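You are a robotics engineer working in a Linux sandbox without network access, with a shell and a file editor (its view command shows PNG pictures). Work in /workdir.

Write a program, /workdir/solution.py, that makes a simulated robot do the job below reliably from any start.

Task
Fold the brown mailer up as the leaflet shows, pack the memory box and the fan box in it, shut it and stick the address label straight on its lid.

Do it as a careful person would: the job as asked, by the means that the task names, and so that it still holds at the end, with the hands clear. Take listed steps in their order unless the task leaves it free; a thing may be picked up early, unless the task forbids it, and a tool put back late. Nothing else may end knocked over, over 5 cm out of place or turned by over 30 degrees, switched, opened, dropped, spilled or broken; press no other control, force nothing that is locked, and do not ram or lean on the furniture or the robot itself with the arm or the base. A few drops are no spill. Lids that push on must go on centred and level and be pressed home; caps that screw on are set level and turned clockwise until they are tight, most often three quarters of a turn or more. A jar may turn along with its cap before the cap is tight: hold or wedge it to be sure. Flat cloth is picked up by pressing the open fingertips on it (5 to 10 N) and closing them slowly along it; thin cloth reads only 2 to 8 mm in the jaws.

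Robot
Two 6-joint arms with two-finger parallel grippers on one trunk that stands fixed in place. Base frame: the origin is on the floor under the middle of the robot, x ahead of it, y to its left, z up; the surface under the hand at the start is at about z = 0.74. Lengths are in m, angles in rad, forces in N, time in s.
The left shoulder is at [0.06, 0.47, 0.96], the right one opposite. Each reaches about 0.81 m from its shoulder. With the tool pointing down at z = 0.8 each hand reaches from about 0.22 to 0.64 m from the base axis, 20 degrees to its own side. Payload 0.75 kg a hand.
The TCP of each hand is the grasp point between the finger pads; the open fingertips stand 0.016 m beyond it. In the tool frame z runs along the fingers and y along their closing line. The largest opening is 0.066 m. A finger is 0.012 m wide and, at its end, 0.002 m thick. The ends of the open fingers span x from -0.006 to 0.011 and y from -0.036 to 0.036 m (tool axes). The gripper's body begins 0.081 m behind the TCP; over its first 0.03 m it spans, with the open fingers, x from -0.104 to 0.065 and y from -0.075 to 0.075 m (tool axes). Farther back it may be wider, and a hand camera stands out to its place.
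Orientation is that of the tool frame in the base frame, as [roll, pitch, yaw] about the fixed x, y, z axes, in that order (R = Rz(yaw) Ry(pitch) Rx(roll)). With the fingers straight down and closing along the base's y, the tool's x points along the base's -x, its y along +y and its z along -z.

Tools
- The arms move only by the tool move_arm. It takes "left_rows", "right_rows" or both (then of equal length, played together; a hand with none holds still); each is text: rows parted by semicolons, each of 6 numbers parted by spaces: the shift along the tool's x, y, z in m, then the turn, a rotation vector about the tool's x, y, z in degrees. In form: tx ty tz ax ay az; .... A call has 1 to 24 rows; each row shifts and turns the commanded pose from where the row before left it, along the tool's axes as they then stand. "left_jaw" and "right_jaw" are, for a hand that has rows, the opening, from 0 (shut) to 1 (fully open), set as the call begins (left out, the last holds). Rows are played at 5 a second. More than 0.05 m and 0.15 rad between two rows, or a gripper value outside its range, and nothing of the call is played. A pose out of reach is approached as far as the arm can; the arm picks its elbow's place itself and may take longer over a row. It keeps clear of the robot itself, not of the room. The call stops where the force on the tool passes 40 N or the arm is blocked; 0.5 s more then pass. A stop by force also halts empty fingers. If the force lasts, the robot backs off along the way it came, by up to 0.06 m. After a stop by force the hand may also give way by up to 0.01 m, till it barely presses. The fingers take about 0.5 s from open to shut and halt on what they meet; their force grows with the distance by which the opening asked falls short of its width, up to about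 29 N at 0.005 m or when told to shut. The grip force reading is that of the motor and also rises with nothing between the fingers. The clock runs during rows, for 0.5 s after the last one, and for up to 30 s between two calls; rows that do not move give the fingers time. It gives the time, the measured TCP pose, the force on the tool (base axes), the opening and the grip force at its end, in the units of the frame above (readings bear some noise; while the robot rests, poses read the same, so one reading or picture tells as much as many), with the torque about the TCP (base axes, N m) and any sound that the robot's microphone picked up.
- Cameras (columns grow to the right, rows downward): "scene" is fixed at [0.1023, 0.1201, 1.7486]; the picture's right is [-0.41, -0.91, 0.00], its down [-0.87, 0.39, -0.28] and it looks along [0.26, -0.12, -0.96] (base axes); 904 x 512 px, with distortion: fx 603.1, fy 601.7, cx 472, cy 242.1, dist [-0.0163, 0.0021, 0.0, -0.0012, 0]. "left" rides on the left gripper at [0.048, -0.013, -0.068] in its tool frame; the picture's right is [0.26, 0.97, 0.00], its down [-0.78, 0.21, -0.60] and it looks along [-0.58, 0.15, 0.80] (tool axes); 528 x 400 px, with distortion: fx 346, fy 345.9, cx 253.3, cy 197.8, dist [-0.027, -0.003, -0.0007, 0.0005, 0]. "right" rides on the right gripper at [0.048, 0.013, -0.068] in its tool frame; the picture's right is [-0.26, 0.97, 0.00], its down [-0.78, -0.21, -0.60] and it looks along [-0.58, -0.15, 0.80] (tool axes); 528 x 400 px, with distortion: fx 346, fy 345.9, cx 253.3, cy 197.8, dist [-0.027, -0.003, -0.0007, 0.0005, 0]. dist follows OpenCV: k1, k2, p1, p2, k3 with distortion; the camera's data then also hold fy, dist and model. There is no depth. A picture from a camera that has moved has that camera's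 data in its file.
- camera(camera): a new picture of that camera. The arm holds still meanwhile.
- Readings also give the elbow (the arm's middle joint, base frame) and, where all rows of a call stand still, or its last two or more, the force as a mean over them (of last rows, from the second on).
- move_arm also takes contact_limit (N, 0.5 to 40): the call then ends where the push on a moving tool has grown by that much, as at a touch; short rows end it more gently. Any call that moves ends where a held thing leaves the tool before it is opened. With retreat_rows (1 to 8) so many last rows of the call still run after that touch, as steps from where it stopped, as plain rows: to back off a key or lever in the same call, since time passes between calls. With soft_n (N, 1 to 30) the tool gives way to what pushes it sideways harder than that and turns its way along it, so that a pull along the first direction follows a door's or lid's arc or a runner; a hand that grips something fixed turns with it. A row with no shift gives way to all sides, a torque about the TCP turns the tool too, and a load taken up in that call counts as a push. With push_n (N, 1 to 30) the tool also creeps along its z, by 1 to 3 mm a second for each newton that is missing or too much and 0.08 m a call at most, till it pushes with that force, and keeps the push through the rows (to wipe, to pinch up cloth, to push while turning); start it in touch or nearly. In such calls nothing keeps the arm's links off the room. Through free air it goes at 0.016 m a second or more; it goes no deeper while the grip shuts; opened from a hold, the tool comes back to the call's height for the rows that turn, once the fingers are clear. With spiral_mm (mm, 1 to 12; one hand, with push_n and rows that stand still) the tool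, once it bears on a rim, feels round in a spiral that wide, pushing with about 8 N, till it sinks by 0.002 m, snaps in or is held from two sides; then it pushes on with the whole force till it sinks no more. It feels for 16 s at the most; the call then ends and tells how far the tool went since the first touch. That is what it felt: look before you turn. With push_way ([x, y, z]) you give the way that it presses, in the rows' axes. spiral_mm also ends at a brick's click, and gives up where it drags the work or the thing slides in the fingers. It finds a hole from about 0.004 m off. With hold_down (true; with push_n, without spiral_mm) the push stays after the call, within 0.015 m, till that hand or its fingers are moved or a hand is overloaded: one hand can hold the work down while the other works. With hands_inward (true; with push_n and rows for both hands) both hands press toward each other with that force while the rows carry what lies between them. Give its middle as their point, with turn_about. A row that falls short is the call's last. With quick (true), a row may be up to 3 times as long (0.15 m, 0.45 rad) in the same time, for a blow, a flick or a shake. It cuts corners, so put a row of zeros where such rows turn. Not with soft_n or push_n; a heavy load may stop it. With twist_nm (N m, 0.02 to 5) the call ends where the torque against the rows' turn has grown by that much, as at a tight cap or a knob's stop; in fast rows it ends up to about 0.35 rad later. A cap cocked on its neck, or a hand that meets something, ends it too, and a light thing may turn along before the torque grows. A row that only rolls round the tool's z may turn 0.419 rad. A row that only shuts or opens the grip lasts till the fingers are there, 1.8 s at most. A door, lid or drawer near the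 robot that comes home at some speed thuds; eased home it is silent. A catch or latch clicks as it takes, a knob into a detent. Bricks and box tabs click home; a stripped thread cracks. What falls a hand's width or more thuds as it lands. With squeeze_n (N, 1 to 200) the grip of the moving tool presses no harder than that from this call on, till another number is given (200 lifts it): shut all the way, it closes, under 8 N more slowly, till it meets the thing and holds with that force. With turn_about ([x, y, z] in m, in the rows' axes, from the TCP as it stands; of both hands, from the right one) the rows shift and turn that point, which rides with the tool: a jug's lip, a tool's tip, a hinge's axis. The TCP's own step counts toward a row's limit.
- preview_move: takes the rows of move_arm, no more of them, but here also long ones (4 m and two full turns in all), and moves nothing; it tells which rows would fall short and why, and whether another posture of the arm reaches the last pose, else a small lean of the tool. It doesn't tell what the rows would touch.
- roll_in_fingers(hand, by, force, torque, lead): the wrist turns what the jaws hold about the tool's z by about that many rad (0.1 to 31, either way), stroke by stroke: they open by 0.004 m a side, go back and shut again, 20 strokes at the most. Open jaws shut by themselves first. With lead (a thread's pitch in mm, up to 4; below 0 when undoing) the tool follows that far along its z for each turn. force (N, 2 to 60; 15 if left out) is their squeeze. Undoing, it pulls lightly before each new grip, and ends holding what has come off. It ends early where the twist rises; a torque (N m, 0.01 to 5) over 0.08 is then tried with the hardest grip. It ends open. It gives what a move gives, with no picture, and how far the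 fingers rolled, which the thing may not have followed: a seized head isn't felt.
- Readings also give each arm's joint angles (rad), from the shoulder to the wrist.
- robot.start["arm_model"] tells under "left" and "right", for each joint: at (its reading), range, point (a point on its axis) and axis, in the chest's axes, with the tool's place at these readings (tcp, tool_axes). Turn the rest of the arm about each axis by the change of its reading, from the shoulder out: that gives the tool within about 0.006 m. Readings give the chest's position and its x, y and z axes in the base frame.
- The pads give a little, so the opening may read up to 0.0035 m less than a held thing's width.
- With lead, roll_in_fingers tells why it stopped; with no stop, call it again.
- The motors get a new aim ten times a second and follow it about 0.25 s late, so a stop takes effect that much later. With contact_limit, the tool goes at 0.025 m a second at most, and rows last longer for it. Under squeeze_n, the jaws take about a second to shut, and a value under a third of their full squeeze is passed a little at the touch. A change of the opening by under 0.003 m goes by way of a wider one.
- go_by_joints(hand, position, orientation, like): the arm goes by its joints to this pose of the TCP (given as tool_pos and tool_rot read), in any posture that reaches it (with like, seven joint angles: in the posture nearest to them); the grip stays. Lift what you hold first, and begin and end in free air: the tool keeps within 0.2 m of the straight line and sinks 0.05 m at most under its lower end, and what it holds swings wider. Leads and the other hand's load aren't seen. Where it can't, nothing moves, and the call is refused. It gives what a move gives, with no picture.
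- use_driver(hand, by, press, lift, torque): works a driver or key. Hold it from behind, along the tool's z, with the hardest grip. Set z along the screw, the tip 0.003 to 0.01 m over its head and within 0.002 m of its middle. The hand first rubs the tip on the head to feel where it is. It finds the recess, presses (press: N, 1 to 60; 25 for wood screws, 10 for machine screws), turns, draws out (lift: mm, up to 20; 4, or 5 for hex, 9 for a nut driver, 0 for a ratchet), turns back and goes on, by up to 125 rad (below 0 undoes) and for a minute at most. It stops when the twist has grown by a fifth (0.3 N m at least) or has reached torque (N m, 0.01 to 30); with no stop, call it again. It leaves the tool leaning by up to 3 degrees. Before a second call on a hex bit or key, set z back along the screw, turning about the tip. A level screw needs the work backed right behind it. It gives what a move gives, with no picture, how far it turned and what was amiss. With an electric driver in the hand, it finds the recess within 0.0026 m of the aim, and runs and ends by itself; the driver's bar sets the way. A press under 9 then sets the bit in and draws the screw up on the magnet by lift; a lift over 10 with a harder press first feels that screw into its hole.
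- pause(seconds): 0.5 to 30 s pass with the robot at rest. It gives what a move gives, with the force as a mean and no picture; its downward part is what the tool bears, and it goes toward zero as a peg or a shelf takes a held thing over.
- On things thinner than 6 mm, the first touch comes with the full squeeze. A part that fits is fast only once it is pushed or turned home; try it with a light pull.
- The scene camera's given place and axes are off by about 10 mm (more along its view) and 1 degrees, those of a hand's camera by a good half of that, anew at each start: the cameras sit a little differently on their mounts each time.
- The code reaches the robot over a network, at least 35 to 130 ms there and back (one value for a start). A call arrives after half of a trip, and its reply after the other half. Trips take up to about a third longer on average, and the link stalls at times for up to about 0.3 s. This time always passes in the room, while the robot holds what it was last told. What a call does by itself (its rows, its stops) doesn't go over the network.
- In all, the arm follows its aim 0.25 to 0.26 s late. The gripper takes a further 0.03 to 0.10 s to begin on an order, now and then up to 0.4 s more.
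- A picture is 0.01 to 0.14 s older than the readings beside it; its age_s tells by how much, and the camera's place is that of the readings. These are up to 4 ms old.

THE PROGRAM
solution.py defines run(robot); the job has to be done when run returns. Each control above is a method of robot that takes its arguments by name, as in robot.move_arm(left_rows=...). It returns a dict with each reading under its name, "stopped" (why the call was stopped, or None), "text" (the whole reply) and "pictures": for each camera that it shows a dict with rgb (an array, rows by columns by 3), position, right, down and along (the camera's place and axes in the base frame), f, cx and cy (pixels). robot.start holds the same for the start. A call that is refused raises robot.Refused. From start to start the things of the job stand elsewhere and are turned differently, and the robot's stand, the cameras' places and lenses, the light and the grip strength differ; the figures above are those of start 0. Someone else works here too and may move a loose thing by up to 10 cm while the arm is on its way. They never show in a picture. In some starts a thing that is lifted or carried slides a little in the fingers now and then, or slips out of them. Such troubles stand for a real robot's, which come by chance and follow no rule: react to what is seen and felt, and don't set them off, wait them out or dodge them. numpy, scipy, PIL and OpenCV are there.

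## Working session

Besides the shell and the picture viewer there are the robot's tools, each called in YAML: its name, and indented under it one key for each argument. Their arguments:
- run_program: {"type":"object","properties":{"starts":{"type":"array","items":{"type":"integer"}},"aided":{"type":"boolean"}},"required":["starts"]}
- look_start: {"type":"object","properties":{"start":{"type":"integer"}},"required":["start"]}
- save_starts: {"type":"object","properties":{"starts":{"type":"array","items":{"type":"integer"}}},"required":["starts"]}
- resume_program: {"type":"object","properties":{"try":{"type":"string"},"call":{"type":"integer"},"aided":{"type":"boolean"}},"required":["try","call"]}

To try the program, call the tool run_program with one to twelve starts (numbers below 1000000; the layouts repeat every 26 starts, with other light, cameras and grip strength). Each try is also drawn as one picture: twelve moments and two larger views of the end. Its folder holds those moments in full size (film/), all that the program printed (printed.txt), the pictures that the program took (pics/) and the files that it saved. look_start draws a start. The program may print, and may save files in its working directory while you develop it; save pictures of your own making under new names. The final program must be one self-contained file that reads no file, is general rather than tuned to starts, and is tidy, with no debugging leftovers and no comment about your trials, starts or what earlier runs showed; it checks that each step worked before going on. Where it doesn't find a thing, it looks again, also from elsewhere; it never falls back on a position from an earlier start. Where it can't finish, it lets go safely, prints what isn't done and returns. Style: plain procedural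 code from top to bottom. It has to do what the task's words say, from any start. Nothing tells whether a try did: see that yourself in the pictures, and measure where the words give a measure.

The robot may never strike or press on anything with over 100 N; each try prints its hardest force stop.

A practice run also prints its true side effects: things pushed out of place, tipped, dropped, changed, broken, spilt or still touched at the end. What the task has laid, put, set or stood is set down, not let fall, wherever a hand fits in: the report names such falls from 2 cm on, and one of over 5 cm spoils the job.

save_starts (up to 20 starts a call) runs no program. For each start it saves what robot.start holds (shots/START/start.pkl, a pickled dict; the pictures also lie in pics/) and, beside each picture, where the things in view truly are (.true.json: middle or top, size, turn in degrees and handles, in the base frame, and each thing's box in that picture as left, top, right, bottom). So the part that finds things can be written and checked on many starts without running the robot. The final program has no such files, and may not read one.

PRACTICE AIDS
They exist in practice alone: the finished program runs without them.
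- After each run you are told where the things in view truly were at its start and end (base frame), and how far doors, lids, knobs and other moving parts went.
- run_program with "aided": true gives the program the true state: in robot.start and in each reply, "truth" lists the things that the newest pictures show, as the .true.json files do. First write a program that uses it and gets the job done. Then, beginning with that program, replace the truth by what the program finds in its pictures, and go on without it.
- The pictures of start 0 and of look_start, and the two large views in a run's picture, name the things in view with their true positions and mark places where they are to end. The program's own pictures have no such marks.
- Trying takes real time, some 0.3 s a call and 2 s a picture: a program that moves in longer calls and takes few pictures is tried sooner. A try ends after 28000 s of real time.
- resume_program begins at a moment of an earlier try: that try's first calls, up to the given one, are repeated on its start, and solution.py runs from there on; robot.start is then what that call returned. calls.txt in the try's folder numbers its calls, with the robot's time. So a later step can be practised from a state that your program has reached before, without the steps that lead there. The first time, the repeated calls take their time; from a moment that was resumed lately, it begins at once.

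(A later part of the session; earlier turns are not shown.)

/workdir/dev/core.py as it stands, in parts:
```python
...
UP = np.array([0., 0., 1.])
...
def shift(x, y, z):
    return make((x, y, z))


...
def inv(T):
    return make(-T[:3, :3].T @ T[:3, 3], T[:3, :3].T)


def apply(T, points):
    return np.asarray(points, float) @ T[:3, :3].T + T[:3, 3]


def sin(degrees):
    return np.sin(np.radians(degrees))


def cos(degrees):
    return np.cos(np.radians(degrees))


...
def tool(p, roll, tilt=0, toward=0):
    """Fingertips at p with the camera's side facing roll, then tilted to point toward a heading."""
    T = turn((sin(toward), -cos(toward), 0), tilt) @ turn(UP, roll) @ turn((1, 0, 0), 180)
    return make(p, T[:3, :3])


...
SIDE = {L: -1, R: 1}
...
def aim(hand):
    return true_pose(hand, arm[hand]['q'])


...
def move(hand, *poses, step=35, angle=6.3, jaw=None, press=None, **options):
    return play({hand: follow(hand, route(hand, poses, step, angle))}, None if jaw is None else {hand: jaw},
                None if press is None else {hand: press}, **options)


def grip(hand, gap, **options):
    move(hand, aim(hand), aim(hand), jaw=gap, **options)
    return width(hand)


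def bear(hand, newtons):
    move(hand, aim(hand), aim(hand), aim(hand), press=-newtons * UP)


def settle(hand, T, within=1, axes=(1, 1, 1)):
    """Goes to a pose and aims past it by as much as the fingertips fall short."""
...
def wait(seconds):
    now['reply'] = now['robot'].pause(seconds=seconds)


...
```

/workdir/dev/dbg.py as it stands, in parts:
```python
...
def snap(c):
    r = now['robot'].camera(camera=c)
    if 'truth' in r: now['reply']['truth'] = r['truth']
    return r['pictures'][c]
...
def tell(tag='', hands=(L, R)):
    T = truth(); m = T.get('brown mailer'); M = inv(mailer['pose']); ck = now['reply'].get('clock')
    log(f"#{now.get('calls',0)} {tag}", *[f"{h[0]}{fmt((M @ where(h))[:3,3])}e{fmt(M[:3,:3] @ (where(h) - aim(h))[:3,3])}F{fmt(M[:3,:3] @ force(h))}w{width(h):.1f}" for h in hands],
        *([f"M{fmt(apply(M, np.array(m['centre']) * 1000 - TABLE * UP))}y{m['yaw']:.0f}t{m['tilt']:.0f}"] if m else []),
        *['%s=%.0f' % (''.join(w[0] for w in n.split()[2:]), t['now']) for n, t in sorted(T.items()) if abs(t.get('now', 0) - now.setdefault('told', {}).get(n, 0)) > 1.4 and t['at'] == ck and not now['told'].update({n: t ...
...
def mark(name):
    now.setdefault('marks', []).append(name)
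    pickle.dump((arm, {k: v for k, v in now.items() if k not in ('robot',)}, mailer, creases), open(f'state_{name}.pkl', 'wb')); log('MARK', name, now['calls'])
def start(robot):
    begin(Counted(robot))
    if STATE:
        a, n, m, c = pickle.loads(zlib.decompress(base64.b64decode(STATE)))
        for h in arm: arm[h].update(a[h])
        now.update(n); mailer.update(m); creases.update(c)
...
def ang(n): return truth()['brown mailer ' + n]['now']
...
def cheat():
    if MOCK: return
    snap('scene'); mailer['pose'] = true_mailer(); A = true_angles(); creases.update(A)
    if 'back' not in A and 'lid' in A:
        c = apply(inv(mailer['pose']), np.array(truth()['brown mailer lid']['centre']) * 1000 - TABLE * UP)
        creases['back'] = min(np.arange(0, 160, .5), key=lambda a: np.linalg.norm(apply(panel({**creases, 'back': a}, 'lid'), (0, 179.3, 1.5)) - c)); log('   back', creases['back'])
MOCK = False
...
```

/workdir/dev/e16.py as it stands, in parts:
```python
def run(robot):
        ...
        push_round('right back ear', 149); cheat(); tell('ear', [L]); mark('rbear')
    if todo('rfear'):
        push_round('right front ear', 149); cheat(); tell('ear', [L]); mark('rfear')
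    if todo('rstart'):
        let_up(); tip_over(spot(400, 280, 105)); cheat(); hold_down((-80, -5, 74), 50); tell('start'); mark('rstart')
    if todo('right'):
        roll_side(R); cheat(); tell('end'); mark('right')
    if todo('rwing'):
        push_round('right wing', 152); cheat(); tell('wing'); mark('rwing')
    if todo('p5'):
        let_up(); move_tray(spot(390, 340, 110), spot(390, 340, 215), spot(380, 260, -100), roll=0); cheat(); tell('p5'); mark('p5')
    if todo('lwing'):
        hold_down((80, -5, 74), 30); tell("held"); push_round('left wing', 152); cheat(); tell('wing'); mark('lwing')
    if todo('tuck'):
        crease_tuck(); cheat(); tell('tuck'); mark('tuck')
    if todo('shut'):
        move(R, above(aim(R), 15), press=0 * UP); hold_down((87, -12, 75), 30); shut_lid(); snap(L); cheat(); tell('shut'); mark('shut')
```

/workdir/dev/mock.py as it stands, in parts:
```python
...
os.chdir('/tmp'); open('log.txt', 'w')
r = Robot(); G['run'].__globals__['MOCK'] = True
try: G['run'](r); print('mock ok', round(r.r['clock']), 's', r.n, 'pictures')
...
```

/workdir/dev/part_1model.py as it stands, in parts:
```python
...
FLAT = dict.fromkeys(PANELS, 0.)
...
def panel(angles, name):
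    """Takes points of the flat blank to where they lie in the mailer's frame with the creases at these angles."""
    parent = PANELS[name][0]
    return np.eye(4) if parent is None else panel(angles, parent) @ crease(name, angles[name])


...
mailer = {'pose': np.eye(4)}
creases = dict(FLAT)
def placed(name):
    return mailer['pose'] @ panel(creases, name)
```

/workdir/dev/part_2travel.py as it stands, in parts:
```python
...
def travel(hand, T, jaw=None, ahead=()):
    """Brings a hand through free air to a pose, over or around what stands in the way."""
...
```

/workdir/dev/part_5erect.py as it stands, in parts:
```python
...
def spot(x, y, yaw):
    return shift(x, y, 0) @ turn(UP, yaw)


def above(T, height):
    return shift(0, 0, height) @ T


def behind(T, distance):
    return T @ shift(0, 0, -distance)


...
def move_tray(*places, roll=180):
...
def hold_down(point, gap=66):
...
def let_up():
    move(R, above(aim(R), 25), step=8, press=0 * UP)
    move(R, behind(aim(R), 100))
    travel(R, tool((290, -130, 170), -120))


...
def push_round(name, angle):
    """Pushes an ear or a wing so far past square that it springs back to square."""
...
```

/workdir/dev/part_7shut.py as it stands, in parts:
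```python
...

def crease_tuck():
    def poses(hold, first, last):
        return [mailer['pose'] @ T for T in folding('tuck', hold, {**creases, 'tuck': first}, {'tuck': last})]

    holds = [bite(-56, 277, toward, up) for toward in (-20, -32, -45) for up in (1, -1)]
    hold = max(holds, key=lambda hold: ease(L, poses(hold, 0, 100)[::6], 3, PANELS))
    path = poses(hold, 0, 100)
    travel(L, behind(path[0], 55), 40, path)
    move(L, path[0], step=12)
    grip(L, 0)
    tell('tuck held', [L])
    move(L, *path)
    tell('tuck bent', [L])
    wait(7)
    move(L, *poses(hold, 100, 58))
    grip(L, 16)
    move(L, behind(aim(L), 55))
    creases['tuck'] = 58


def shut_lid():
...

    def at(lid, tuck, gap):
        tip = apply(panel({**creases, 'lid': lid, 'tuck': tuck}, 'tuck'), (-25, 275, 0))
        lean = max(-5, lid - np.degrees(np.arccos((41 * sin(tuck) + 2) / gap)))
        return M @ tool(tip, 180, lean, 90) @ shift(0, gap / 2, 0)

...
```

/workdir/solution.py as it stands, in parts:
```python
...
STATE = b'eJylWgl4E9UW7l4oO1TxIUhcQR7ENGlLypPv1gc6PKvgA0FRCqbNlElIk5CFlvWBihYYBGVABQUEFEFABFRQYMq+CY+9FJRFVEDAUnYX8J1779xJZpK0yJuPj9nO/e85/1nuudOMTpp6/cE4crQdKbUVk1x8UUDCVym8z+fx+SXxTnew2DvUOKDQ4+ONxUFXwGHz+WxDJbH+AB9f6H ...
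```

View /tmp/a.png

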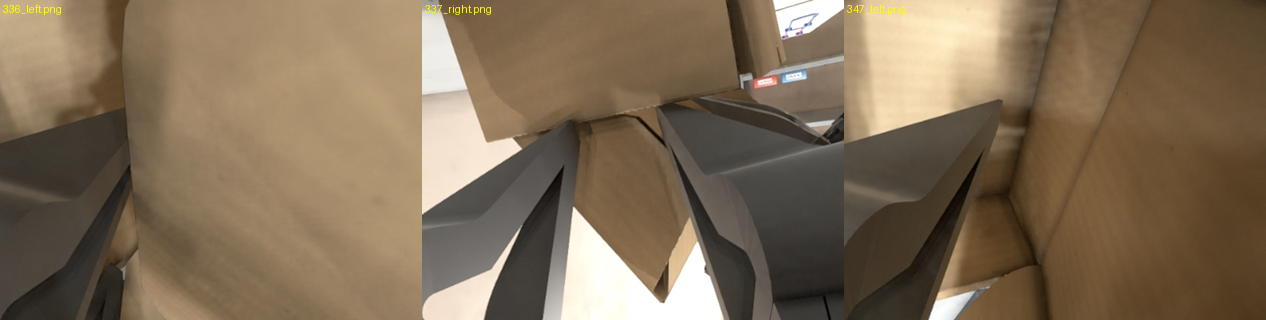

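```bash
cd /workdir && cat > dev/e17.py <<'E'
def run(robot):
    start(robot); M = mailer['pose']
    if MOCK and not STATE: return
    def at(lid):
        tip = apply(panel({**creases, 'lid': lid}, 'lid'), (-25, 212, 0))
        return M @ tool(tip + (0, 2.3, 0), 180, -15, 90)
    def test():
        travel(L, above(at(creases['lid'] - 10), 30), 0)
        move(L, *[at(a) for a in np.linspace(creases['lid'] - 10, 30, 6)], step=12); tell(30)
        for a in (36, 42, 52): move(L, at(a), step=3); tell(a)
        snap('scene')
        return ang('lid') > 43
    def back():
        move(L, *[at(a) for a in np.linspace(45, 0, 6)], step=12); move(L, above(aim(L), 40)); cheat(); tell('back')
    move(R, above(aim(R), 15), press=0 * UP); hold_down((90, -12, 75), 30); tell('held')
    if test(): wait(8); back(); return
    back()
    push_round('left wing', 166); cheat(); tell('wing')
    if test(): wait(8); back(); return
    move(L, at(38)); move(R, above(aim(R), 12), press=0 * UP); move(R, M @ shift(-12, 0, 0) @ inv(M) @ aim(R), step=3); tell('nudge')
    move(L, at(52), step=3); tell('last'); snap(R)
E
dev/b e17 042 tuck; sed -i "s/^r = Robot(); /r = Robot()\nif G['STATE']:\n    import zlib, base64; r.r = dict(pickle.loads(zlib.decompress(base64.b64decode(G['STATE'])))[1]['reply'])\n/" dev/mock.py; FROM=1 python3 dev/mock.py 0 | tail -12
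```

```text
20:26:41
['tuck'] l ['test'] {'tuck': 1}
['tuck'] l ['back'] {'lid': 0, 'tuck': 1}
['tuck'] l ['travel', 'push_round'] {'wrist': 548}
['tuck'] l ['push_round'] {'lid': 1, 'left wing': 0}
['tuck'] l ['push_round'] {'lid': 1, 'left wing': 0}
['tuck'] l ['travel', 'test'] {'wrist': 563, 'limit': array([149.,  37.,  35., 135.,   5.,  94.])}
['tuck'] l ['test'] {'lid': 1, 'tuck': 1}
['tuck'] l ['test'] {'tuck': 1}
['tuck'] l ['test'] {'tuck': 1}
['tuck'] l [] {'tuck': 1}
['tuck'] l [] {'tuck': 1}
mock ok 630 s 3 picturesruns/042_start0/state_tuck.pkl counter 255 clock 569.6 [['246', '569.6', 's', 'move_arm'], ['247', '569.6', 's', 'camera']]
```

resume_program:
  try: "042_start0"
  call: 246
  aided: true

```text
start 0: the program ran to its end; ended at 635 s after 31 calls; force stops 0; side effects: mailer right dust is still touched; mailer lid is still touched; picture: runs/047_start0/film.png
truly, at the start (base frame, m): brown mailer middle [0.372, 0.244, 0.741], turned -90.0 degrees; memory box middle [0.349, -0.075, 0.748], turned 179.0 degrees; brown mailer inside top [0.376, 0.244, 0.743], turned -90.0 degrees; fan box middle [0.486, -0.017, 0.751], turned 91.0 degrees; address label middle [0.357, -0.228, 0.815], turned -115.0 degrees; brown mailer back wall middle [0.463, 0.244, 0.741], turned to -0.0 degrees (shut 90.0, open 0.0); brown mailer right back ear middle [0.462, 0.129, 0.741], turned to 0.0 degrees (shut 90.0, open 0.0); brown mailer lid middle [0.552, 0.244, 0.741], turned to -0.0 degrees (shut 90.0, open 0.0); brown mailer left back ear middle [0.461, 0.359, 0.741], turned to 0.0 degrees (shut 90.0, open 0.0); brown mailer right outer wall middle [0.373, 0.116, 0.741], turned to -0.0 degrees (shut 90.0, open 0.0); brown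 mailer right inner wall middle [0.373, 0.042, 0.741], turned to 0.0 degrees (shut 90.0, open 0.0); brown mailer left outer wall middle [0.372, 0.371, 0.741], turned to -0.0 degrees (shut 90.0, open 0.0); brown mailer front wall middle [0.282, 0.243, 0.741], turned to 0.0 degrees (shut 90.0, open 0.0); label feeder middle [0.381, -0.24, 0.777], turned -115.0 degrees; brown mailer right lid wing middle [0.552, 0.137, 0.741], turned to 0.0 degrees (shut 90.0, open 0.0); brown mailer left lid wing middle [0.551, 0.351, 0.741], turned to 0.0 degrees (shut 90.0, open 0.0)
truly, at the end (base frame, m): brown mailer middle [0.332, 0.275, 0.742], turned -80.0 degrees; memory box middle [0.349, -0.075, 0.748], turned 179.0 degrees; brown mailer inside top [0.336, 0.275, 0.743], turned -80.0 degrees; fan box middle [0.486, -0.017, 0.751], turned 91.0 degrees; address label middle [0.357, -0.228, 0.815], turned -115.0 degrees; brown mailer lid middle [0.374, 0.282, 0.863], turned to 11.7 degrees (shut 90.0, open 0.0); brown mailer right wall top middle [0.348, 0.186, 0.809], turned to 94.9 degrees (shut 90.0, open 0.0); brown mailer right lid wing middle [0.365, 0.195, 0.857], turned to 84.5 degrees (shut 90.0, open 0.0); brown mailer right outer wall middle [0.348, 0.183, 0.776], turned to 89.6 degrees (shut 90.0, open 0.0); brown mailer right inner wall middle [0.347, 0.189, 0.775], turned to 85.3 degrees (shut 90.0, open 0.0); brown mailer right back ear middle [0.378, 0.191, 0.774], turned to 89.5 degrees (shut 90.0, open 0.0); brown mailer tuck flap middle [0.334, 0.275, 0.927], turned to 57.5 degrees (shut 90.0, open 0.0); brown mailer left lid wing middle [0.335, 0.359, 0.857], turned to 88.7 degrees (shut 90.0, open 0.0); brown mailer back wall middle [0.387, 0.285, 0.776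], turned to 91.1 degrees (shut 90.0, open 0.0); brown mailer left wall top middle [0.316, 0.363, 0.81], turned to 78.0 degrees (shut 90.0, open 0.0); brown mailer front wall middle [0.273, 0.264, 0.775], turned to 85.5 degrees (shut 90.0, open 0.0)
truly, parts that move: brown mailer back wall turns from 90 (shut) to 0 (open) degrees: -0 at the start, -0 to 91.1 on the way, 91.1 at the end; brown mailer right back ear turns from 90 (shut) to 0 (open) degrees: 0 at the start, 0 to 90 on the way, 89.5 at the end; brown mailer lid turns from 90 (shut) to 0 (open) degrees: -0 at the start, -1.3 to 23.7 on the way, 11.7 at the end; brown mailer left back ear turns from 90 (shut) to 0 (open) degrees: 0 at the start, 0 to 0 on the way, 0 at the end; brown mailer right outer wall turns from 90 (shut) to 0 (open) degrees: -0 at the start, -0 to 90.4 on the way, 89.6 at the end; brown mailer right inner wall turns from 90 (shut) to 0 (open) degrees: 0 at the start, 0 to 94.5 on the way, 85.3 at the end; brown mailer left outer wall turns from 90 (shut) to 0 (open) degrees: -0 at the start, -0 to 89.7 on the way, 89.7 at the end; brown mailer front wall turns from 90 (shut) to 0 (open) degrees: 0 at the start, 0 to 85.6 on the way, 85.5 at the end
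```

```bash
cd /workdir && dev/r 3 0.8; cat runs/040_start0/log.txt | tail -14
```

```text
runs/047_start0 20:29:54
#259 held l(-103,-6,217)e(-1,-1,-0)F(-2,2,-3)w15.9 r(91,-14,74)e(1,-2,-1)F(2,-2,22)w30.0 M(2,0,2)y-100t0 riw=86 rlw=84 rwt=95
#262 30 l(-28,19,147)e(-3,4,2)F(1,10,0)w0.1 r(90,-14,74)e(0,-2,-1)F(0,-1,21)w30.1 M(-1,-6,2)y-95t0 l=21
#263 36 l(-29,11,143)e(-4,4,3)F(1,11,0)w0.1 r(90,-14,74)e(0,-2,-1)F(0,-2,22)w30.1 M(-4,-13,2)y-91t0
#264 42 l(-30,5,138)e(-5,5,3)F(2,10,-0)w0.1 r(90,-15,74)e(0,-3,-1)F(-0,-1,22)w30.1 M(-5,-19,2)y-88t0 l=23
#265 52 l(-30,-6,126)e(-5,5,3)F(1,10,-0)w0.1 r(90,-16,74)e(-0,-4,-1)F(0,-1,21)w30.1 M(-7,-35,2)y-80t0
#269 back l(16,95,197)e(-0,2,-0)F(0,0,-4)w0.1 r(97,-17,74)e(-2,-4,-1)F(-0,-1,22)w30.0 M(-0,0,4)y-79t1 l=10
#271 left wing l(-39,27,125)e(-2,-1,-4)F(-1,-7,2)w0.1 M(1,-0,7)y-79t4 llw=150 l=6
#275 wing l(-157,24,167)e(-0,2,-1)F(1,-0,-4)w0.1 r(96,-17,74)e(-1,-3,-1)F(-2,-0,22)w30.0 M(0,0,6)y-80t3 llw=89 l=8
#277 30 l(-2,51,145)e(0,2,-0)F(5,7,-0)w0.1 r(95,-17,74)e(-1,-3,-1)F(-1,0,23)w30.0 M(0,0,5)y-81t2
#278 36 l(-6,44,140)e(-1,3,-0)F(5,8,-0)w0.1 r(95,-18,74)e(-1,-3,-1)F(-1,-1,22)w30.4 M(0,0,3)y-81t1 l=12
#279 42 l(-8,40,136)e(-1,5,1)F(3,8,0)w0.1 r(95,-18,74)e(-1,-3,-1)F(-2,0,22)w30.1 M(0,0,2)y-80t1 l=16
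#280 52 l(-14,32,125)e(-3,6,2)F(4,10,0)w0.1 r(95,-18,74)e(-2,-4,-1)F(-2,-0,21)w30.3 M(-2,-5,2)y-78t0 l=22
#284 nudge l(-7,41,137)e(-1,1,-1)F(-3,-5,-1)w0.1 r(87,-11,85)e(2,-1,-2)F(11,-6,4)w29.9 M(-2,-6,2)y-77t0 l=11
#285 last l(-11,27,123)e(0,2,-0)F(4,7,-1)w0.1 r(87,-11,85)e(1,-1,-2)F(9,-7,4)w29.9 M(-2,-21,2)y-80t0
MARK lwing 246
#249 tuck held l(-57,50,221)e(-1,2,-1)F(-2,1,3)w1.7 M(0,0,1)y-84t0
#250 tuck bent l(-56,6,171)e(-0,-2,1)F(1,-4,7)w1.7 M(1,2,1)y-84t0 l=5 tf=96
   back 91.0
#255 tuck l(-110,-4,209)e(-2,1,-1)F(-0,3,-5)w16.0 r(98,-21,74)e(0,-1,0)F(0,0,19)w49.9 M(-0,0,2)y-84t0 l=1 tf=56
MARK tuck 255
#262 (15, 76) l(-1,18,176)e(-1,5,4)F(4,7,1)w65.9 M(-0,0,2)y-84t0 l=11 tf=77
#263 (42, 82) l(-0,-18,129)e(-0,6,6)F(3,5,3)w66.0 M(-0,0,1)y-84t0 llw=2 lwt=84 l=35 rlw=88 tf=89
#264 (54, 116) l(1,-4,93)e(1,6,2)F(-2,-4,5)w66.0 M(-0,0,1)y-84t0 lwt=88 l=47 tf=121
#265 (65, 110) l(-0,-9,84)e(-0,8,5)F(4,7,1)w66.0 M(-0,0,2)y-84t0 l=54
MARK tucked 266
#267 down l(1,-14,89)e(1,13,15)F(-9,-10,24)w66.0 M(-0,0,1)y-84t0 liw=89 llw=-15 lwt=90 l=65 tf=116
#274 shut l(-1,-22,116)e(-1,5,2)F(-1,0,-3)w65.9 r(396,-118,167)e(-1,0,-3)F(-0,0,-3)w14.1 M(-0,0,1)y-83t0 llw=-3 l=47 tf=82
MARK shut 274
```

```bash
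cd /workdir
python3 - <<'E'
s=open('dev/part_7shut.py').read()
a=s.index('def crease_tuck')
s=s[:a]+'''def fold_wing(side):
    """One open finger pushes the wing round; then the jaws pinch it against the lid."""
    s, name = SIDE[side], side + ' wing'
    lid = placed('lid') @ inv(panel({**FLAT, 'back': 90}, 'lid'))

    def at(u, v, slant):
        toward = 90 + s * (90 + slant)
        return lid @ tool((s * u, v, 130), toward, 74, toward) @ shift(0, s * 33, 0)

    path = [at(82 + 46 * cos(a) + 4 * sin(a), 56.5 - 46 * sin(a) + 6 * cos(a), np.interp(a, (0, 90), (26, 0)))
            for a in np.linspace(min(creases[name], 90) - 16, 90, 11)] + [at(37, 14.5, 0)]
    travel(L, behind(path[0], 40), 66, path)
    move(L, *path, step=12)
    tell(name, [L])
    grip(L, 20)
    tell(name, [L])
    wait(8)
    grip(L, 66)
    move(L, at(110, 14.5, 0), step=15)
    creases[name] = 95


'''+s[a:]
open('dev/part_7shut.py','w').write(s)
s=open('dev/e16.py').read()
s=s.replace("push_round('right wing', 152)","fold_wing(R)").replace("push_round('left wing', 152)","fold_wing(L)").replace("hold_down((80, -5, 74), 30)","hold_down((81, -8, 74), 60)").replace("hold_down((87, -12, 75), 30)","hold_down((87, -10, 75), 60)")
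open('dev/e16.py','w').write(s)
E
dev/b e16 && FROM=14 python3 dev/mock.py 0 | tail -32; dev/b e16 039 right
```

```text
20:31:01
['right'] l ['fold_wing'] {'right wing': 1}
['right'] l ['grip', 'fold_wing'] {'lid': 1, 'right wing': 1}
['right'] l ['grip', 'fold_wing'] {'right wing': 1}
['rwing'] l ['travel', 'move_tray'] {'wrist': 568, 'limit': array([139.,  38.,  32., 115.,   6.,  92.])}
['rwing'] l ['grip', 'move_tray'] {'front': 1}
['rwing'] l ['carry', 'move_tray'] {'front': 0, 'back': 0, 'lid': 0, 'tuck': 0, 'right front ear': 0, 'right back ear': 0, 'right outer': 0, 'right inner': 0, 'right wing': 0}
['p5'] r ['hold_down'] {'right top': 0, 'right inner': 0}
['p5'] r ['bear', 'hold_down'] {'right top': 0, 'right inner': 0}
^^^^^
  File "/workdir/solution.py", line 934, in travel
    try: return _travel(hand, T, *a, **k)
                ~~~~~~~^^^^^^^^^^^^^^^^^^
  File "/workdir/solution.py", line 482, in travel
    raise Failed('the %s hand finds no free way' % hand)
<run_path>.Failed: the left hand finds no free way

w0.0 M(17,-5,1)y-90t0
#199 p5 l(-30,-57,110)e(5,7,10)F(-0,-0,0)w20.0 r(394,-17,187)e(-6,4,17)F(-1,-0,0)w50.0 M(17,-5,1)y-90t0
MARK p5 199
#202 held l(-30,-57,110)e(5,7,10)F(-0,-0,0)w20.0 r(101,-16,21)e(20,-8,-53)F(-1,-0,0)w60.0 M(17,-5,1)y-90t0
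NOWAY [ 32.   4. 128.  -3.  46. 111.] [  -7.   80.   14. -115. -128. -110.] [{}, {}]

20:31:08runs/039_start0/state_right.pkl counter 216 clock 460.3 [['209', '460.3', 's', 'move_arm'], ['210', '460.3', 's', 'camera']]
```

```bash
cd /workdir && python3 - <<'E'
s=open('dev/part_7shut.py').read()
a=s.index('    def at(u, v, slant)'); b=s.index("    travel(L, behind(path[0], 40), 66, path)")
s=s[:a]+'''    def at(u, v):
        toward = 90 + s * np.interp(u, (70, 125), (90, 120))
        tilt = np.interp(u, (45, 125), (62, 40 if side == L else 70))
        return lid @ tool((s * u, v, 128), toward, tilt, toward) @ shift(0, s * 33, 0)

    path = [at(82 + 46 * cos(a) + 4 * sin(a), 56.5 - 46 * sin(a) + 6 * cos(a))
            for a in np.linspace(min(creases[name], 90) - 16, 90, 11)] + [at(u, 14.5) for u in (70, 55, 37)]
'''+s[b:]
s=s.replace("move(L, at(110, 14.5, 0), step=15)","move(L, at(70, 14.5), at(105, 14.5), step=15)")
open('dev/part_7shut.py','w').write(s)
E
dev/b e16 && FROM=14 python3 dev/mock.py 0 | tail -32 | grep -v ": [01]}$"; dev/b e16 039 right
```

```text
20:32:52
['p5'] l ['travel', 'fold_wing'] {'wrist': 567}
['p5'] l ['fold_wing'] {'left wing': 0, 'wrist': 561}
mock ok 558 s 5 pictures
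20:33:04runs/039_start0/state_right.pkl counter 216 clock 460.3 [['209', '460.3', 's', 'move_arm'], ['210', '460.3', 's', 'camera']]
```

```bash
cd /workdir && sed -i 's/spot(380, 260, -100)/spot(375, 235, -97)/' dev/e16.py
dev/b e16 && FROM=14 python3 dev/mock.py 0 | tail -32 | grep -v ": [01]}$"; dev/b e16 039 right
```

```text
20:33:09
['p5'] l ['travel', 'fold_wing'] {'wrist': 551}
['p5'] l ['fold_wing'] {'left wing': 0, 'wrist': 546}
mock ok 558 s 5 pictures
20:33:21runs/039_start0/state_right.pkl counter 216 clock 460.3 [['209', '460.3', 's', 'move_arm'], ['210', '460.3', 's', 'camera']]
```

resume_program:
  try: "039_start0"
  call: 209
  aided: true

```text
start 0: the program crashed; ended at 491 s after 11 calls; force stops 0; side effects: none; picture: runs/048_start0/film.png
truly, at the start (base frame, m): brown mailer middle [0.372, 0.244, 0.741], turned -90.0 degrees; memory box middle [0.349, -0.075, 0.748], turned 179.0 degrees; brown mailer inside top [0.376, 0.244, 0.743], turned -90.0 degrees; fan box middle [0.486, -0.017, 0.751], turned 91.0 degrees; address label middle [0.357, -0.228, 0.815], turned -115.0 degrees; brown mailer back wall middle [0.463, 0.244, 0.741], turned to -0.0 degrees (shut 90.0, open 0.0); brown mailer right back ear middle [0.462, 0.129, 0.741], turned to 0.0 degrees (shut 90.0, open 0.0); brown mailer lid middle [0.552, 0.244, 0.741], turned to -0.0 degrees (shut 90.0, open 0.0); brown mailer left back ear middle [0.461, 0.359, 0.741], turned to 0.0 degrees (shut 90.0, open 0.0); brown mailer right outer wall middle [0.373, 0.116, 0.741], turned to -0.0 degrees (shut 90.0, open 0.0); brown mailer right inner wall middle [0.373, 0.042, 0.741], turned to 0.0 degrees (shut 90.0, open 0.0); brown mailer left outer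 wall middle [0.372, 0.371, 0.741], turned to -0.0 degrees (shut 90.0, open 0.0); brown mailer front wall middle [0.282, 0.243, 0.741], turned to 0.0 degrees (shut 90.0, open 0.0); label feeder middle [0.381, -0.24, 0.777], turned -115.0 degrees; brown mailer right lid wing middle [0.552, 0.137, 0.741], turned to 0.0 degrees (shut 90.0, open 0.0); brown mailer left lid wing middle [0.551, 0.351, 0.741], turned to 0.0 degrees (shut 90.0, open 0.0)
truly, at the end (base frame, m): brown mailer middle [0.385, 0.278, 0.741], turned 67.0 degrees; memory box middle [0.349, -0.075, 0.748], turned 179.0 degrees; brown mailer inside top [0.381, 0.279, 0.743], turned 67.0 degrees; fan box middle [0.486, -0.017, 0.751], turned 91.0 degrees; address label middle [0.357, -0.228, 0.815], turned -115.0 degrees; brown mailer right lid wing middle [0.382, 0.366, 0.866], turned to 93.9 degrees (shut 90.0, open 0.0); brown mailer right wall top middle [0.421, 0.36, 0.81], turned to 82.7 degrees (shut 90.0, open 0.0); brown mailer right outer wall middle [0.422, 0.363, 0.776], turned to 89.6 degrees (shut 90.0, open 0.0); brown mailer right inner wall middle [0.419, 0.357, 0.777], turned to 96.7 degrees (shut 90.0, open 0.0); brown mailer lid middle [0.327, 0.302, 0.864], turned to -1.4 degrees (shut 90.0, open 0.0); brown mailer right front ear middle [0.452, 0.347, 0.776], turned to 89.5 degrees (shut 90.0, open 0.0); brown mailer tuck flap middle [0.323, 0.304, 0.949], turned to 0.3 degrees (shut 90.0, open 0.0); brown mailer back wall middle [0.332, 0.3, 0.776], turned to 87.8 degrees (shut 90.0, open 0.0); brown mailer front wall middle [0.439, 0.254, 0.775], turned to 85.6 degrees (shut 90.0, open 0.0); label feeder middle [0.381, -0.24, 0.777], turned -115.0 degrees; brown mailer left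 wall top middle [0.349, 0.195, 0.81], turned to 77.8 degrees (shut 90.0, open 0.0)
truly, parts that move: brown mailer back wall turns from 90 (shut) to 0 (open) degrees: -0 at the start, -0 to 90.3 on the way, 87.8 at the end; brown mailer right back ear turns from 90 (shut) to 0 (open) degrees: 0 at the start, 0 to 0 on the way, 0 at the end; brown mailer lid turns from 90 (shut) to 0 (open) degrees: -0 at the start, -3 to 4 on the way, -1.4 at the end; brown mailer left back ear turns from 90 (shut) to 0 (open) degrees: 0 at the start, 0 to 0 on the way, 0 at the end; brown mailer right outer wall turns from 90 (shut) to 0 (open) degrees: -0 at the start, -0 to 89.6 on the way, 89.6 at the end; brown mailer right inner wall turns from 90 (shut) to 0 (open) degrees: 0 at the start, 0 to 96.7 on the way, 96.7 at the end; brown mailer left outer wall turns from 90 (shut) to 0 (open) degrees: -0 at the start, -0 to 90.3 on the way, 89.7 at the end; brown mailer front wall turns from 90 (shut) to 0 (open) degrees: 0 at the start, 0 to 85.6 on the way, 85.6 at the end
Traceback (most recent call last):
  File "solution.py", line 1005, in run
    let_up(); move_tray(spot(390, 340, 110), spot(390, 340, 215), spot(375, 235, -97), roll=0); cheat(); tell('p5'); mark('p5')
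              ~~~~~~~~~^^^^^^^^^^^^^^^^^^^^^^^^^^^^^^^^^^^^^^^^^^^^^^^^^^^^^^^^^^^^^^^^^^^^^^^
  File "solution.py", line 565, in move_tray
    travel(L, behind(hold, 55), 56)
    ~~~~~~^^^^^^^^^^^^^^^^^^^^^^^^^
  File "solution.py", line 935, in travel
    try: return _travel(hand, T, *a, **k)
                ~~~~~~~^^^^^^^^^^^^^^^^^^
  File "solution.py", line 482, in travel
    raise Failed('the %s hand finds no free way' % hand)
<run_path>.Failed: the left hand finds no free way
```

```bash
cd /workdir && dev/r
```

```text
runs/048_start0 20:34:41
#219 right wing l(41,45,129)e(4,-2,1)F(3,-6,-4)w66.0 M(-1,-2,2)y67t0 l=-3 rlw=134
#220 right wing l(40,46,130)e(3,-1,2)F(3,-4,-3)w17.2 M(-1,-2,1)y67t0 bw=88 l=4 rlw=162
#224 wing l(99,49,128)e(5,0,0)F(4,-4,-4)w65.5 r(-92,-4,72)e(-2,1,-2)F(-3,-1,20)w66.1 M(0,-0,1)y67t0 fw=86 l=-2 rlw=94
MARK rwing 224
NOWAY [-19.  28. 120.  59.  84.  28.] [ 34.  30.  88.   0.  68. -82.] [{'lid': 15, 'right wing': 15}, {}]
```

```bash
cd /workdir && python3 - <<'E'
s=open('dev/part_7shut.py').read()
s=s.replace("move(L, at(70, 14.5), at(105, 14.5), step=15)","move(L, behind(aim(L), 95), step=15)")
open('dev/part_7shut.py','w').write(s)
s=open('dev/e16.py').read()
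s=s.replace("        let_up(); move_tray(spot(390","        move(L, behind(aim(L), 30)); let_up(); move_tray(spot(390")
open('dev/e16.py','w').write(s)
E
dev/b e16 048 rwing && FROM=14 python3 dev/mock.py 0 | tail -32 | grep -v ": [01]}$"
```

```text
20:34:49
JUMP right [ 62.  27. 102.  -1. -12.   2.] [ 60.  24. 102. -37.  -2.  39.]
JUMP right [ 60.  24. 102. -37.  -2.  39.] [ 59.  22. 101.  12.  10. -11.]
['p5'] l ['travel', 'fold_wing'] {'wrist': 558}
['p5'] l ['fold_wing'] {'left wing': 0, 'wrist': 553}
JUMP right [ 60.  22. 109.  -2. -12.   3.] [ 59.  20. 107. -48.  -2.  49.]
JUMP right [ 59.  20. 107. -48.  -2.  49.] [ 58.  18. 106.  12.  10. -12.]
mock ok 610 s 3 picturesruns/048_start0/state_rwing.pkl counter 224 clock 485.4 [['216', '485.4', 's', 'move_arm'], ['217', '485.4', 's', 'camera']]
```

resume_program:
  try: "048_start0"
  call: 216
  aided: true

```text
start 0: the program ran to its end; ended at 618 s after 67 calls; force stops 0; side effects: mailer lid is still touched; picture: runs/049_start0/film.png
truly, at the start (base frame, m): brown mailer middle [0.372, 0.244, 0.741], turned -90.0 degrees; memory box middle [0.349, -0.075, 0.748], turned 179.0 degrees; brown mailer inside top [0.376, 0.244, 0.743], turned -90.0 degrees; fan box middle [0.486, -0.017, 0.751], turned 91.0 degrees; address label middle [0.357, -0.228, 0.815], turned -115.0 degrees; brown mailer back wall middle [0.463, 0.244, 0.741], turned to -0.0 degrees (shut 90.0, open 0.0); brown mailer right back ear middle [0.462, 0.129, 0.741], turned to 0.0 degrees (shut 90.0, open 0.0); brown mailer lid middle [0.552, 0.244, 0.741], turned to -0.0 degrees (shut 90.0, open 0.0); brown mailer left back ear middle [0.461, 0.359, 0.741], turned to 0.0 degrees (shut 90.0, open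 0.0); brown mailer right outer wall middle [0.373, 0.116, 0.741], turned to -0.0 degrees (shut 90.0, open 0.0); brown mailer right inner wall middle [0.373, 0.042, 0.741], turned to 0.0 degrees (shut 90.0, open 0.0); brown mailer left outer wall middle [0.372, 0.371, 0.741], turned to -0.0 degrees (shut 90.0, open 0.0); brown mailer front wall middle [0.282, 0.243, 0.741], turned to 0.0 degrees (shut 90.0, open 0.0); label feeder middle [0.381, -0.24, 0.777], turned -115.0 degrees; brown mailer right lid wing middle [0.552, 0.137, 0.741], turned to 0.0 degrees (shut 90.0, open 0.0); brown mailer left lid wing middle [0.551, 0.351, 0.741], turned to 0.0 degrees (shut 90.0, open 0.0)
truly, at the end (base frame, m): brown mailer middle [0.393, 0.23, 0.741], turned -100.0 degrees; memory box middle [0.349, -0.075, 0.748], turned 179.0 degrees; fan box middle [0.486, -0.017, 0.751], turned 91.0 degrees; address label middle [0.357, -0.228, 0.815], turned -115.0 degrees; brown mailer tuck flap middle [0.32, 0.243, 0.849], turned to 40.5 degrees (shut 90.0, open 0.0); brown mailer lid middle [0.398, 0.229, 0.833], turned to 63.5 degrees (shut 90.0, open 0.0); brown mailer front wall middle [0.334, 0.241, 0.775], turned to 85.5 degrees (shut 90.0, open 0.0); brown mailer right lid wing middle [0.373, 0.152, 0.81], turned to 93.8 degrees (shut 90.0, open 0.0); brown mailer right wall top middle [0.376, 0.141, 0.809], turned to 94.0 degrees (shut 90.0, open 0.0); brown mailer back wall middle [0.448, 0.22, 0.776], turned to 91.1 degrees (shut 90.0, open 0.0); brown mailer right inner wall middle [0.377, 0.145, 0.776], turned to 85.4 degrees (shut 90.0, open 0.0); brown mailer right outer wall middle [0.376, 0.138, 0.776], turned to 89.6 degrees (shut 90.0, open 0.0); label feeder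 middle [0.381, -0.24, 0.777], turned -115.0 degrees; mailer leaflet middle [0.64, -0.133, 0.873], turned -91.0 degrees
truly, parts that move: brown mailer back wall turns from 90 (shut) to 0 (open) degrees: -0 at the start, -0 to 91.1 on the way, 91.1 at the end; brown mailer right back ear turns from 90 (shut) to 0 (open) degrees: 0 at the start, 0 to 0 on the way, 0 at the end; brown mailer lid turns from 90 (shut) to 0 (open) degrees: -0 at the start, -5.1 to 86.4 on the way, 63.5 at the end; brown mailer left back ear turns from 90 (shut) to 0 (open) degrees: 0 at the start, 0 to 0 on the way, 0 at the end; brown mailer right outer wall turns from 90 (shut) to 0 (open) degrees: -0 at the start, -0 to 90.3 on the way, 89.6 at the end; brown mailer right inner wall turns from 90 (shut) to 0 (open) degrees: 0 at the start, 0 to 96.7 on the way, 85.4 at the end; brown mailer left outer wall turns from 90 (shut) to 0 (open) degrees: -0 at the start, -0 to 90.3 on the way, 89.7 at the end; brown mailer front wall turns from 90 (shut) to 0 (open) degrees: 0 at the start, 0 to 85.6 on the way, 85.5 at the end
```

```bash
cd /workdir && dev/r 3 0.8
```

```text
runs/049_start0 20:40:52
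#235 carried l(-39,-60,39)e(-4,-1,-1)F(-3,-4,4)w1.7 M(-3,-1,2)y-97t0
#238 p5 l(-34,-62,100)e(-1,0,1)F(-0,-1,-4)w20.1 r(375,-36,174)e(-1,2,4)F(-2,-0,-1)w66.1 M(0,0,1)y-97t0
MARK p5 238
#241 held l(-33,-61,101)e(-1,1,2)F(-1,1,-3)w20.1 r(82,-10,73)e(1,-2,-1)F(-3,2,21)w60.1 M(-1,-0,4)y-97t1
#243 left wing l(-39,53,129)e(-2,-0,0)F(-2,1,2)w65.7 M(-1,-0,5)y-97t2 bw=91 liw=101 llw=139
#244 left wing l(-37,52,128)e(-0,-1,-0)F(-1,1,2)w19.9 M(-1,-0,4)y-97t2 llw=159 l=-5
#248 wing l(-123,55,173)e(-3,1,0)F(0,-0,-5)w66.0 r(83,-11,73)e(2,-2,-1)F(-2,0,22)w60.2 M(0,0,4)y-97t2 llw=95 l=-1
MARK lwing 248
#251 tuck held l(-59,56,222)e(-3,-0,-0)F(-1,0,3)w2.0 M(0,-1,4)y-97t2
#252 tuck bent l(-63,15,175)e(-7,1,3)F(-2,-4,8)w2.0 M(0,-1,3)y-97t1 l=1 tf=98
#257 tuck l(-107,0,218)e(-3,1,-0)F(-1,5,-4)w15.8 r(83,-10,72)e(3,-2,-2)F(-1,-1,20)w60.5 M(0,-0,2)y-96t0 riw=92 rwt=88 tf=56
MARK tuck 257
#264 (15, 72, 66) l(-29,20,178)e(-4,2,2)F(2,9,1)w66.0 M(1,-1,4)y-96t1 l=13 riw=85 rwt=95 tf=76
#265 (42, 74, 66) l(-27,-22,136)e(-2,2,6)F(2,6,3)w65.9 M(1,-2,3)y-95t1 l=34 tf=84
#266 (50, 76, 59) l(-26,-33,121)e(-1,1,3)F(2,6,1)w59.2 M(2,-3,2)y-94t0 l=45 tf=82
#268 (50, 76, 59) l(-26,-32,120)e(-2,2,5)F(-0,4,6)w59.2 M(2,-3,2)y-94t0 tf=85
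  !! 269 {'stopped': 'stopped in row 4 (left hand): the held thing left the tool; the commanded pose is now the measured one'}
#269 (54, 92, 53) l(-26,-33,122)e(0,0,0)F(-2,-6,2)w56.1 M(1,-4,2)y-94t0
#272 (54, 92, 53) l(-24,-32,108)e(5,8,8)F(4,6,0)w53.4 M(6,10,2)y-96t0 l=56 tf=78
#273 (56, 116, 46) l(-22,-16,103)e(3,5,4)F(-3,-6,4)w46.7 M(8,24,1)y-101t0 l=61 tf=82
#276 (56, 116, 46) l(-26,-21,99)e(2,7,6)F(3,5,-1)w46.5 M(7,25,2)y-102t0 l=65 tf=71
#277 (68, 110, 46) l(-23,-24,88)e(2,7,5)F(0,1,4)w46.5 M(8,28,1)y-103t0 l=70 tf=73
#280 (68, 110, 46) l(-25,-31,83)e(3,8,6)F(1,2,4)w46.3 M(8,27,2)y-103t0 l=74 tf=64
MARK tucked 282
#283 down l(-24,-36,81)e(1,10,8)F(-4,-6,6)w46.1 M(8,27,1)y-103t0 l=85 tf=41
#284 down l(-24,-36,79)e(1,9,6)F(-0,1,12)w45.7 M(8,27,1)y-103t0 tf=30
#291 shut l(-25,-60,118)e(-0,8,4)F(-0,1,-5)w46.3 r(369,-44,199)e(-4,-5,29)F(-1,0,-4)w60.1 M(0,0,1)y-100t0 l=64 tf=40
MARK shut 291
```

View /tmp/a.png

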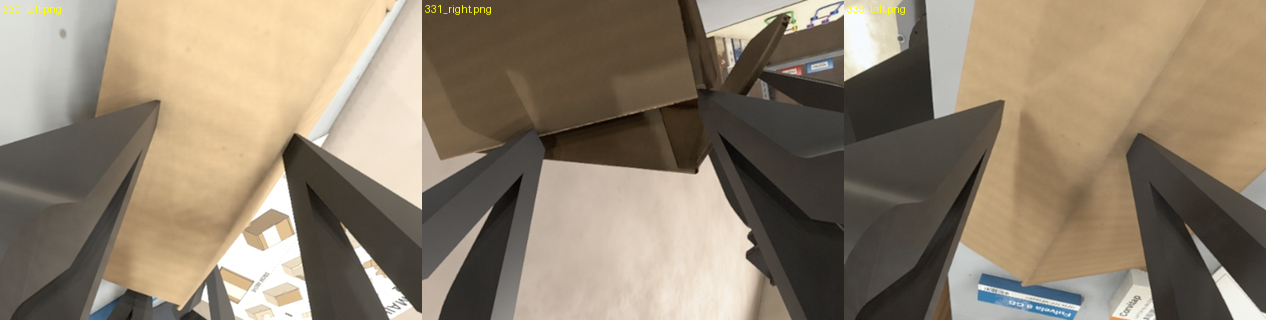

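```bash
cd /workdir && python3 - <<'E'
s=open('dev/part_7shut.py').read()
a=s.index('    def at(lid, tuck, gap):')
s=s[:a]+'''    def at(lid, tuck):
        tip = apply(panel({**creases, 'lid': lid, 'tuck': tuck}, 'tuck'), (-25, 271, 0))
        lean = max(-5, lid - np.degrees(np.arccos((37 * sin(tuck) + 2) / 57)))
        return M @ tool(tip, 180, lean, 90) @ shift(0, 28.5, 0)

    stages = [(creases['lid'], creases['tuck'] - 8), (15, 72), (42, 82), (50, 100), (55, 114), (68, 110)]
    travel(L, above(at(*stages[0]), 30), 57)
    for a, b in zip(stages, stages[1:]):
        move(L, *[at(*stage) for stage in np.linspace(a, b, 6)], step=12)
        tell(b, [L])
        if b[0] > 45:
            settle(L, at(*b), 3)
            tell(b, [L])
    snap(L); snap(R); mark('tucked')
    move(L, M @ tool((-25, -10, 70), 180, -8, 90) @ shift(0, -28.5, 0), step=3, angle=3)
    tell('down', [L])
    bear(L, 8)
    tell('down', [L])
    wait(8)
    let_up()
    move(L, above(aim(L), 40), step=5, press=0 * UP)
    creases.update({'lid': 90, 'tuck': 90, 'left wing': 90, 'right wing': 90})
'''
open('dev/part_7shut.py','w').write(s)
E
dev/b e16 049 tuck && FROM=14 python3 dev/mock.py 0 | tail -32 | grep -v ": [01]}$"
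```

```text
20:41:14
mock ok 609 s 3 picturesruns/049_start0/state_tuck.pkl counter 257 clock 563.8 [['248', '563.8', 's', 'move_arm'], ['249', '563.8', 's', 'camera']]
```

resume_program:
  try: "049_start0"
  call: 248
  aided: true

```text
start 0: the program ran to its end; ended at 613 s after 33 calls; force stops 0; side effects: none; picture: runs/050_start0/film.png
truly, at the start (base frame, m): brown mailer middle [0.372, 0.244, 0.741], turned -90.0 degrees; memory box middle [0.349, -0.075, 0.748], turned 179.0 degrees; brown mailer inside top [0.376, 0.244, 0.743], turned -90.0 degrees; fan box middle [0.486, -0.017, 0.751], turned 91.0 degrees; address label middle [0.357, -0.228, 0.815], turned -115.0 degrees; brown mailer back wall middle [0.463, 0.244, 0.741], turned to -0.0 degrees (shut 90.0, open 0.0); brown mailer right back ear middle [0.462, 0.129, 0.741], turned to 0.0 degrees (shut 90.0, open 0.0); brown mailer lid middle [0.552, 0.244, 0.741], turned to -0.0 degrees (shut 90.0, open 0.0); brown mailer left back ear middle [0.461, 0.359, 0.741], turned to 0.0 degrees (shut 90.0, open 0.0); brown mailer right outer wall middle [0.373, 0.116, 0.741], turned to -0.0 degrees (shut 90.0, open 0.0); brown mailer right inner wall middle [0.373, 0.042, 0.741], turned to 0.0 degrees (shut 90.0, open 0.0); brown mailer left outer wall middle [0.372, 0.371, 0.741], turned to -0.0 degrees (shut 90.0, open 0.0); brown mailer front wall middle [0.282, 0.243, 0.741], turned to 0.0 degrees (shut 90.0, open 0.0); label feeder middle [0.381, -0.24, 0.777], turned -115.0 degrees; brown mailer right lid wing middle [0.552, 0.137, 0.741], turned to 0.0 degrees (shut 90.0, open 0.0); brown mailer left lid wing middle [0.551, 0.351, 0.741], turned to 0.0 degrees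 (shut 90.0, open 0.0)
truly, at the end (base frame, m): brown mailer middle [0.38, 0.238, 0.741], turned -92.0 degrees; memory box middle [0.349, -0.075, 0.748], turned 179.0 degrees; fan box middle [0.486, -0.017, 0.751], turned 91.0 degrees; address label middle [0.357, -0.228, 0.815], turned -115.0 degrees; brown mailer lid middle [0.38, 0.238, 0.807], turned to 91.0 degrees (shut 90.0, open 0.0); brown mailer left wall top middle [0.384, 0.328, 0.81], turned to 78.0 degrees (shut 90.0, open 0.0); brown mailer tuck flap middle [0.326, 0.24, 0.775], turned to 88.5 degrees (shut 90.0, open 0.0); brown mailer front wall middle [0.321, 0.241, 0.775], turned to 85.0 degrees (shut 90.0, open 0.0); brown mailer left front ear middle [0.349, 0.33, 0.776], turned to 89.5 degrees (shut 90.0, open 0.0); brown mailer left inner wall middle [0.384, 0.325, 0.777], turned to 101.3 degrees (shut 90.0, open 0.0); brown mailer left outer wall middle [0.384, 0.332, 0.776], turned to 89.7 degrees (shut 90.0, open 0.0); brown mailer right wall top middle [0.376, 0.148, 0.809], turned to 94.0 degrees (shut 90.0, open 0.0); brown mailer back wall middle [0.436, 0.236, 0.776], turned to 91.1 degrees (shut 90.0, open 0.0); brown mailer right lid wing middle [0.378, 0.158, 0.782], turned to 93.1 degrees (shut 90.0, open 0.0); brown mailer right front ear middle [0.342, 0.15, 0.776], turned to 89.5 degrees (shut 90.0, open 0.0); brown mailer right inner wall middle [0.376, 0.152, 0.776], turned to 85.4 degrees (shut 90.0, open 0.0)
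truly, parts that move: brown mailer back wall turns from 90 (shut) to 0 (open) degrees: -0 at the start, -0 to 91.1 on the way, 91.1 at the end; brown mailer right back ear turns from 90 (shut) to 0 (open) degrees: 0 at the start, 0 to 89.9 on the way, 89.5 at the end; brown mailer lid turns from 90 (shut) to 0 (open) degrees: -0 at the start, -5.1 to 91 on the way, 91 at the end; brown mailer left back ear turns from 90 (shut) to 0 (open) degrees: 0 at the start, 0 to 89.7 on the way, 89.5 at the end; brown mailer right outer wall turns from 90 (shut) to 0 (open) degrees: -0 at the start, -0 to 90.3 on the way, 89.6 at the end; brown mailer right inner wall turns from 90 (shut) to 0 (open) degrees: 0 at the start, 0 to 96.7 on the way, 85.4 at the end; brown mailer left outer wall turns from 90 (shut) to 0 (open) degrees: -0 at the start, -0 to 90.2 on the way, 89.7 at the end; brown mailer front wall turns from 90 (shut) to 0 (open) degrees: 0 at the start, 0 to 85.6 on the way, 85 at the end
```

```bash
cd /workdir && dev/r 3 0.8; ls runs/050_start0; python3 -c "
from PIL import Image
im=Image.open('runs/050_start0/film.png'); print(im.size)"
```

```text
runs/050_start0 20:48:47
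#264 (15, 72) l(-29,19,179)e(-4,1,4)F(2,8,2)w56.9 M(1,-1,4)y-95t1 l=13 riw=85 rwt=95 tf=73
#265 (42, 82) l(-27,-21,134)e(-2,1,7)F(-1,1,3)w57.5 M(1,-2,3)y-95t1 l=36 tf=86
#266 (50, 100) l(-27,-20,114)e(-2,0,6)F(1,4,4)w57.4 M(1,-1,2)y-95t1 l=45 tf=100
  !! 269 {'stopped': 'stopped in row 1 (left hand): the held thing left the tool; the commanded pose is now the measured one'}
#270 (50, 100) l(-25,-18,115)e(1,2,7)F(-1,2,-2)w57.1 M(3,-1,2)y-95t0 l=42 tf=103
  !! 271 {'stopped': 'stopped in row 1 (left hand): the held thing left the tool; the commanded pose is now the measured one'}
#271 (55, 114) l(-24,-18,116)e(0,0,0)F(0,1,2)w57.1 M(3,-1,2)y-95t0
#274 (55, 114) l(-24,-14,97)e(5,7,8)F(4,4,4)w57.8 M(4,2,2)y-95t0 l=54 tf=111
  !! 275 {'stopped': 'stopped in row 5 (left hand): the held thing left the tool; the commanded pose is now the measured one'}
#275 (68, 110) l(-22,-13,101)e(0,0,0)F(-2,-5,2)w57.3 M(4,11,1)y-96t0 tf=100
#279 (68, 110) l(-25,-21,81)e(5,11,11)F(0,3,5)w57.1 M(1,10,1)y-94t0 l=70
MARK tucked 281
#282 down l(-25,-28,81)e(0,10,7)F(-4,-4,4)w56.7 M(-1,9,1)y-93t0 l=83 tf=95
#283 down l(-26,-31,74)e(-1,7,0)F(2,2,5)w56.8 M(-2,8,1)y-92t0 l=89 tf=90
#290 shut l(-27,-37,119)e(-0,6,5)F(0,0,-5)w56.7 r(364,-80,195)e(-7,-3,25)F(-0,-0,-4)w59.8 M(0,0,1)y-92t0 l=91 tf=88
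MARK shut 290
calls.txt
film
film.png
log.txt
pics
printed.txt
solution.py
state_shut.pkl
state_tucked.pkl
(1280, 1000)
```

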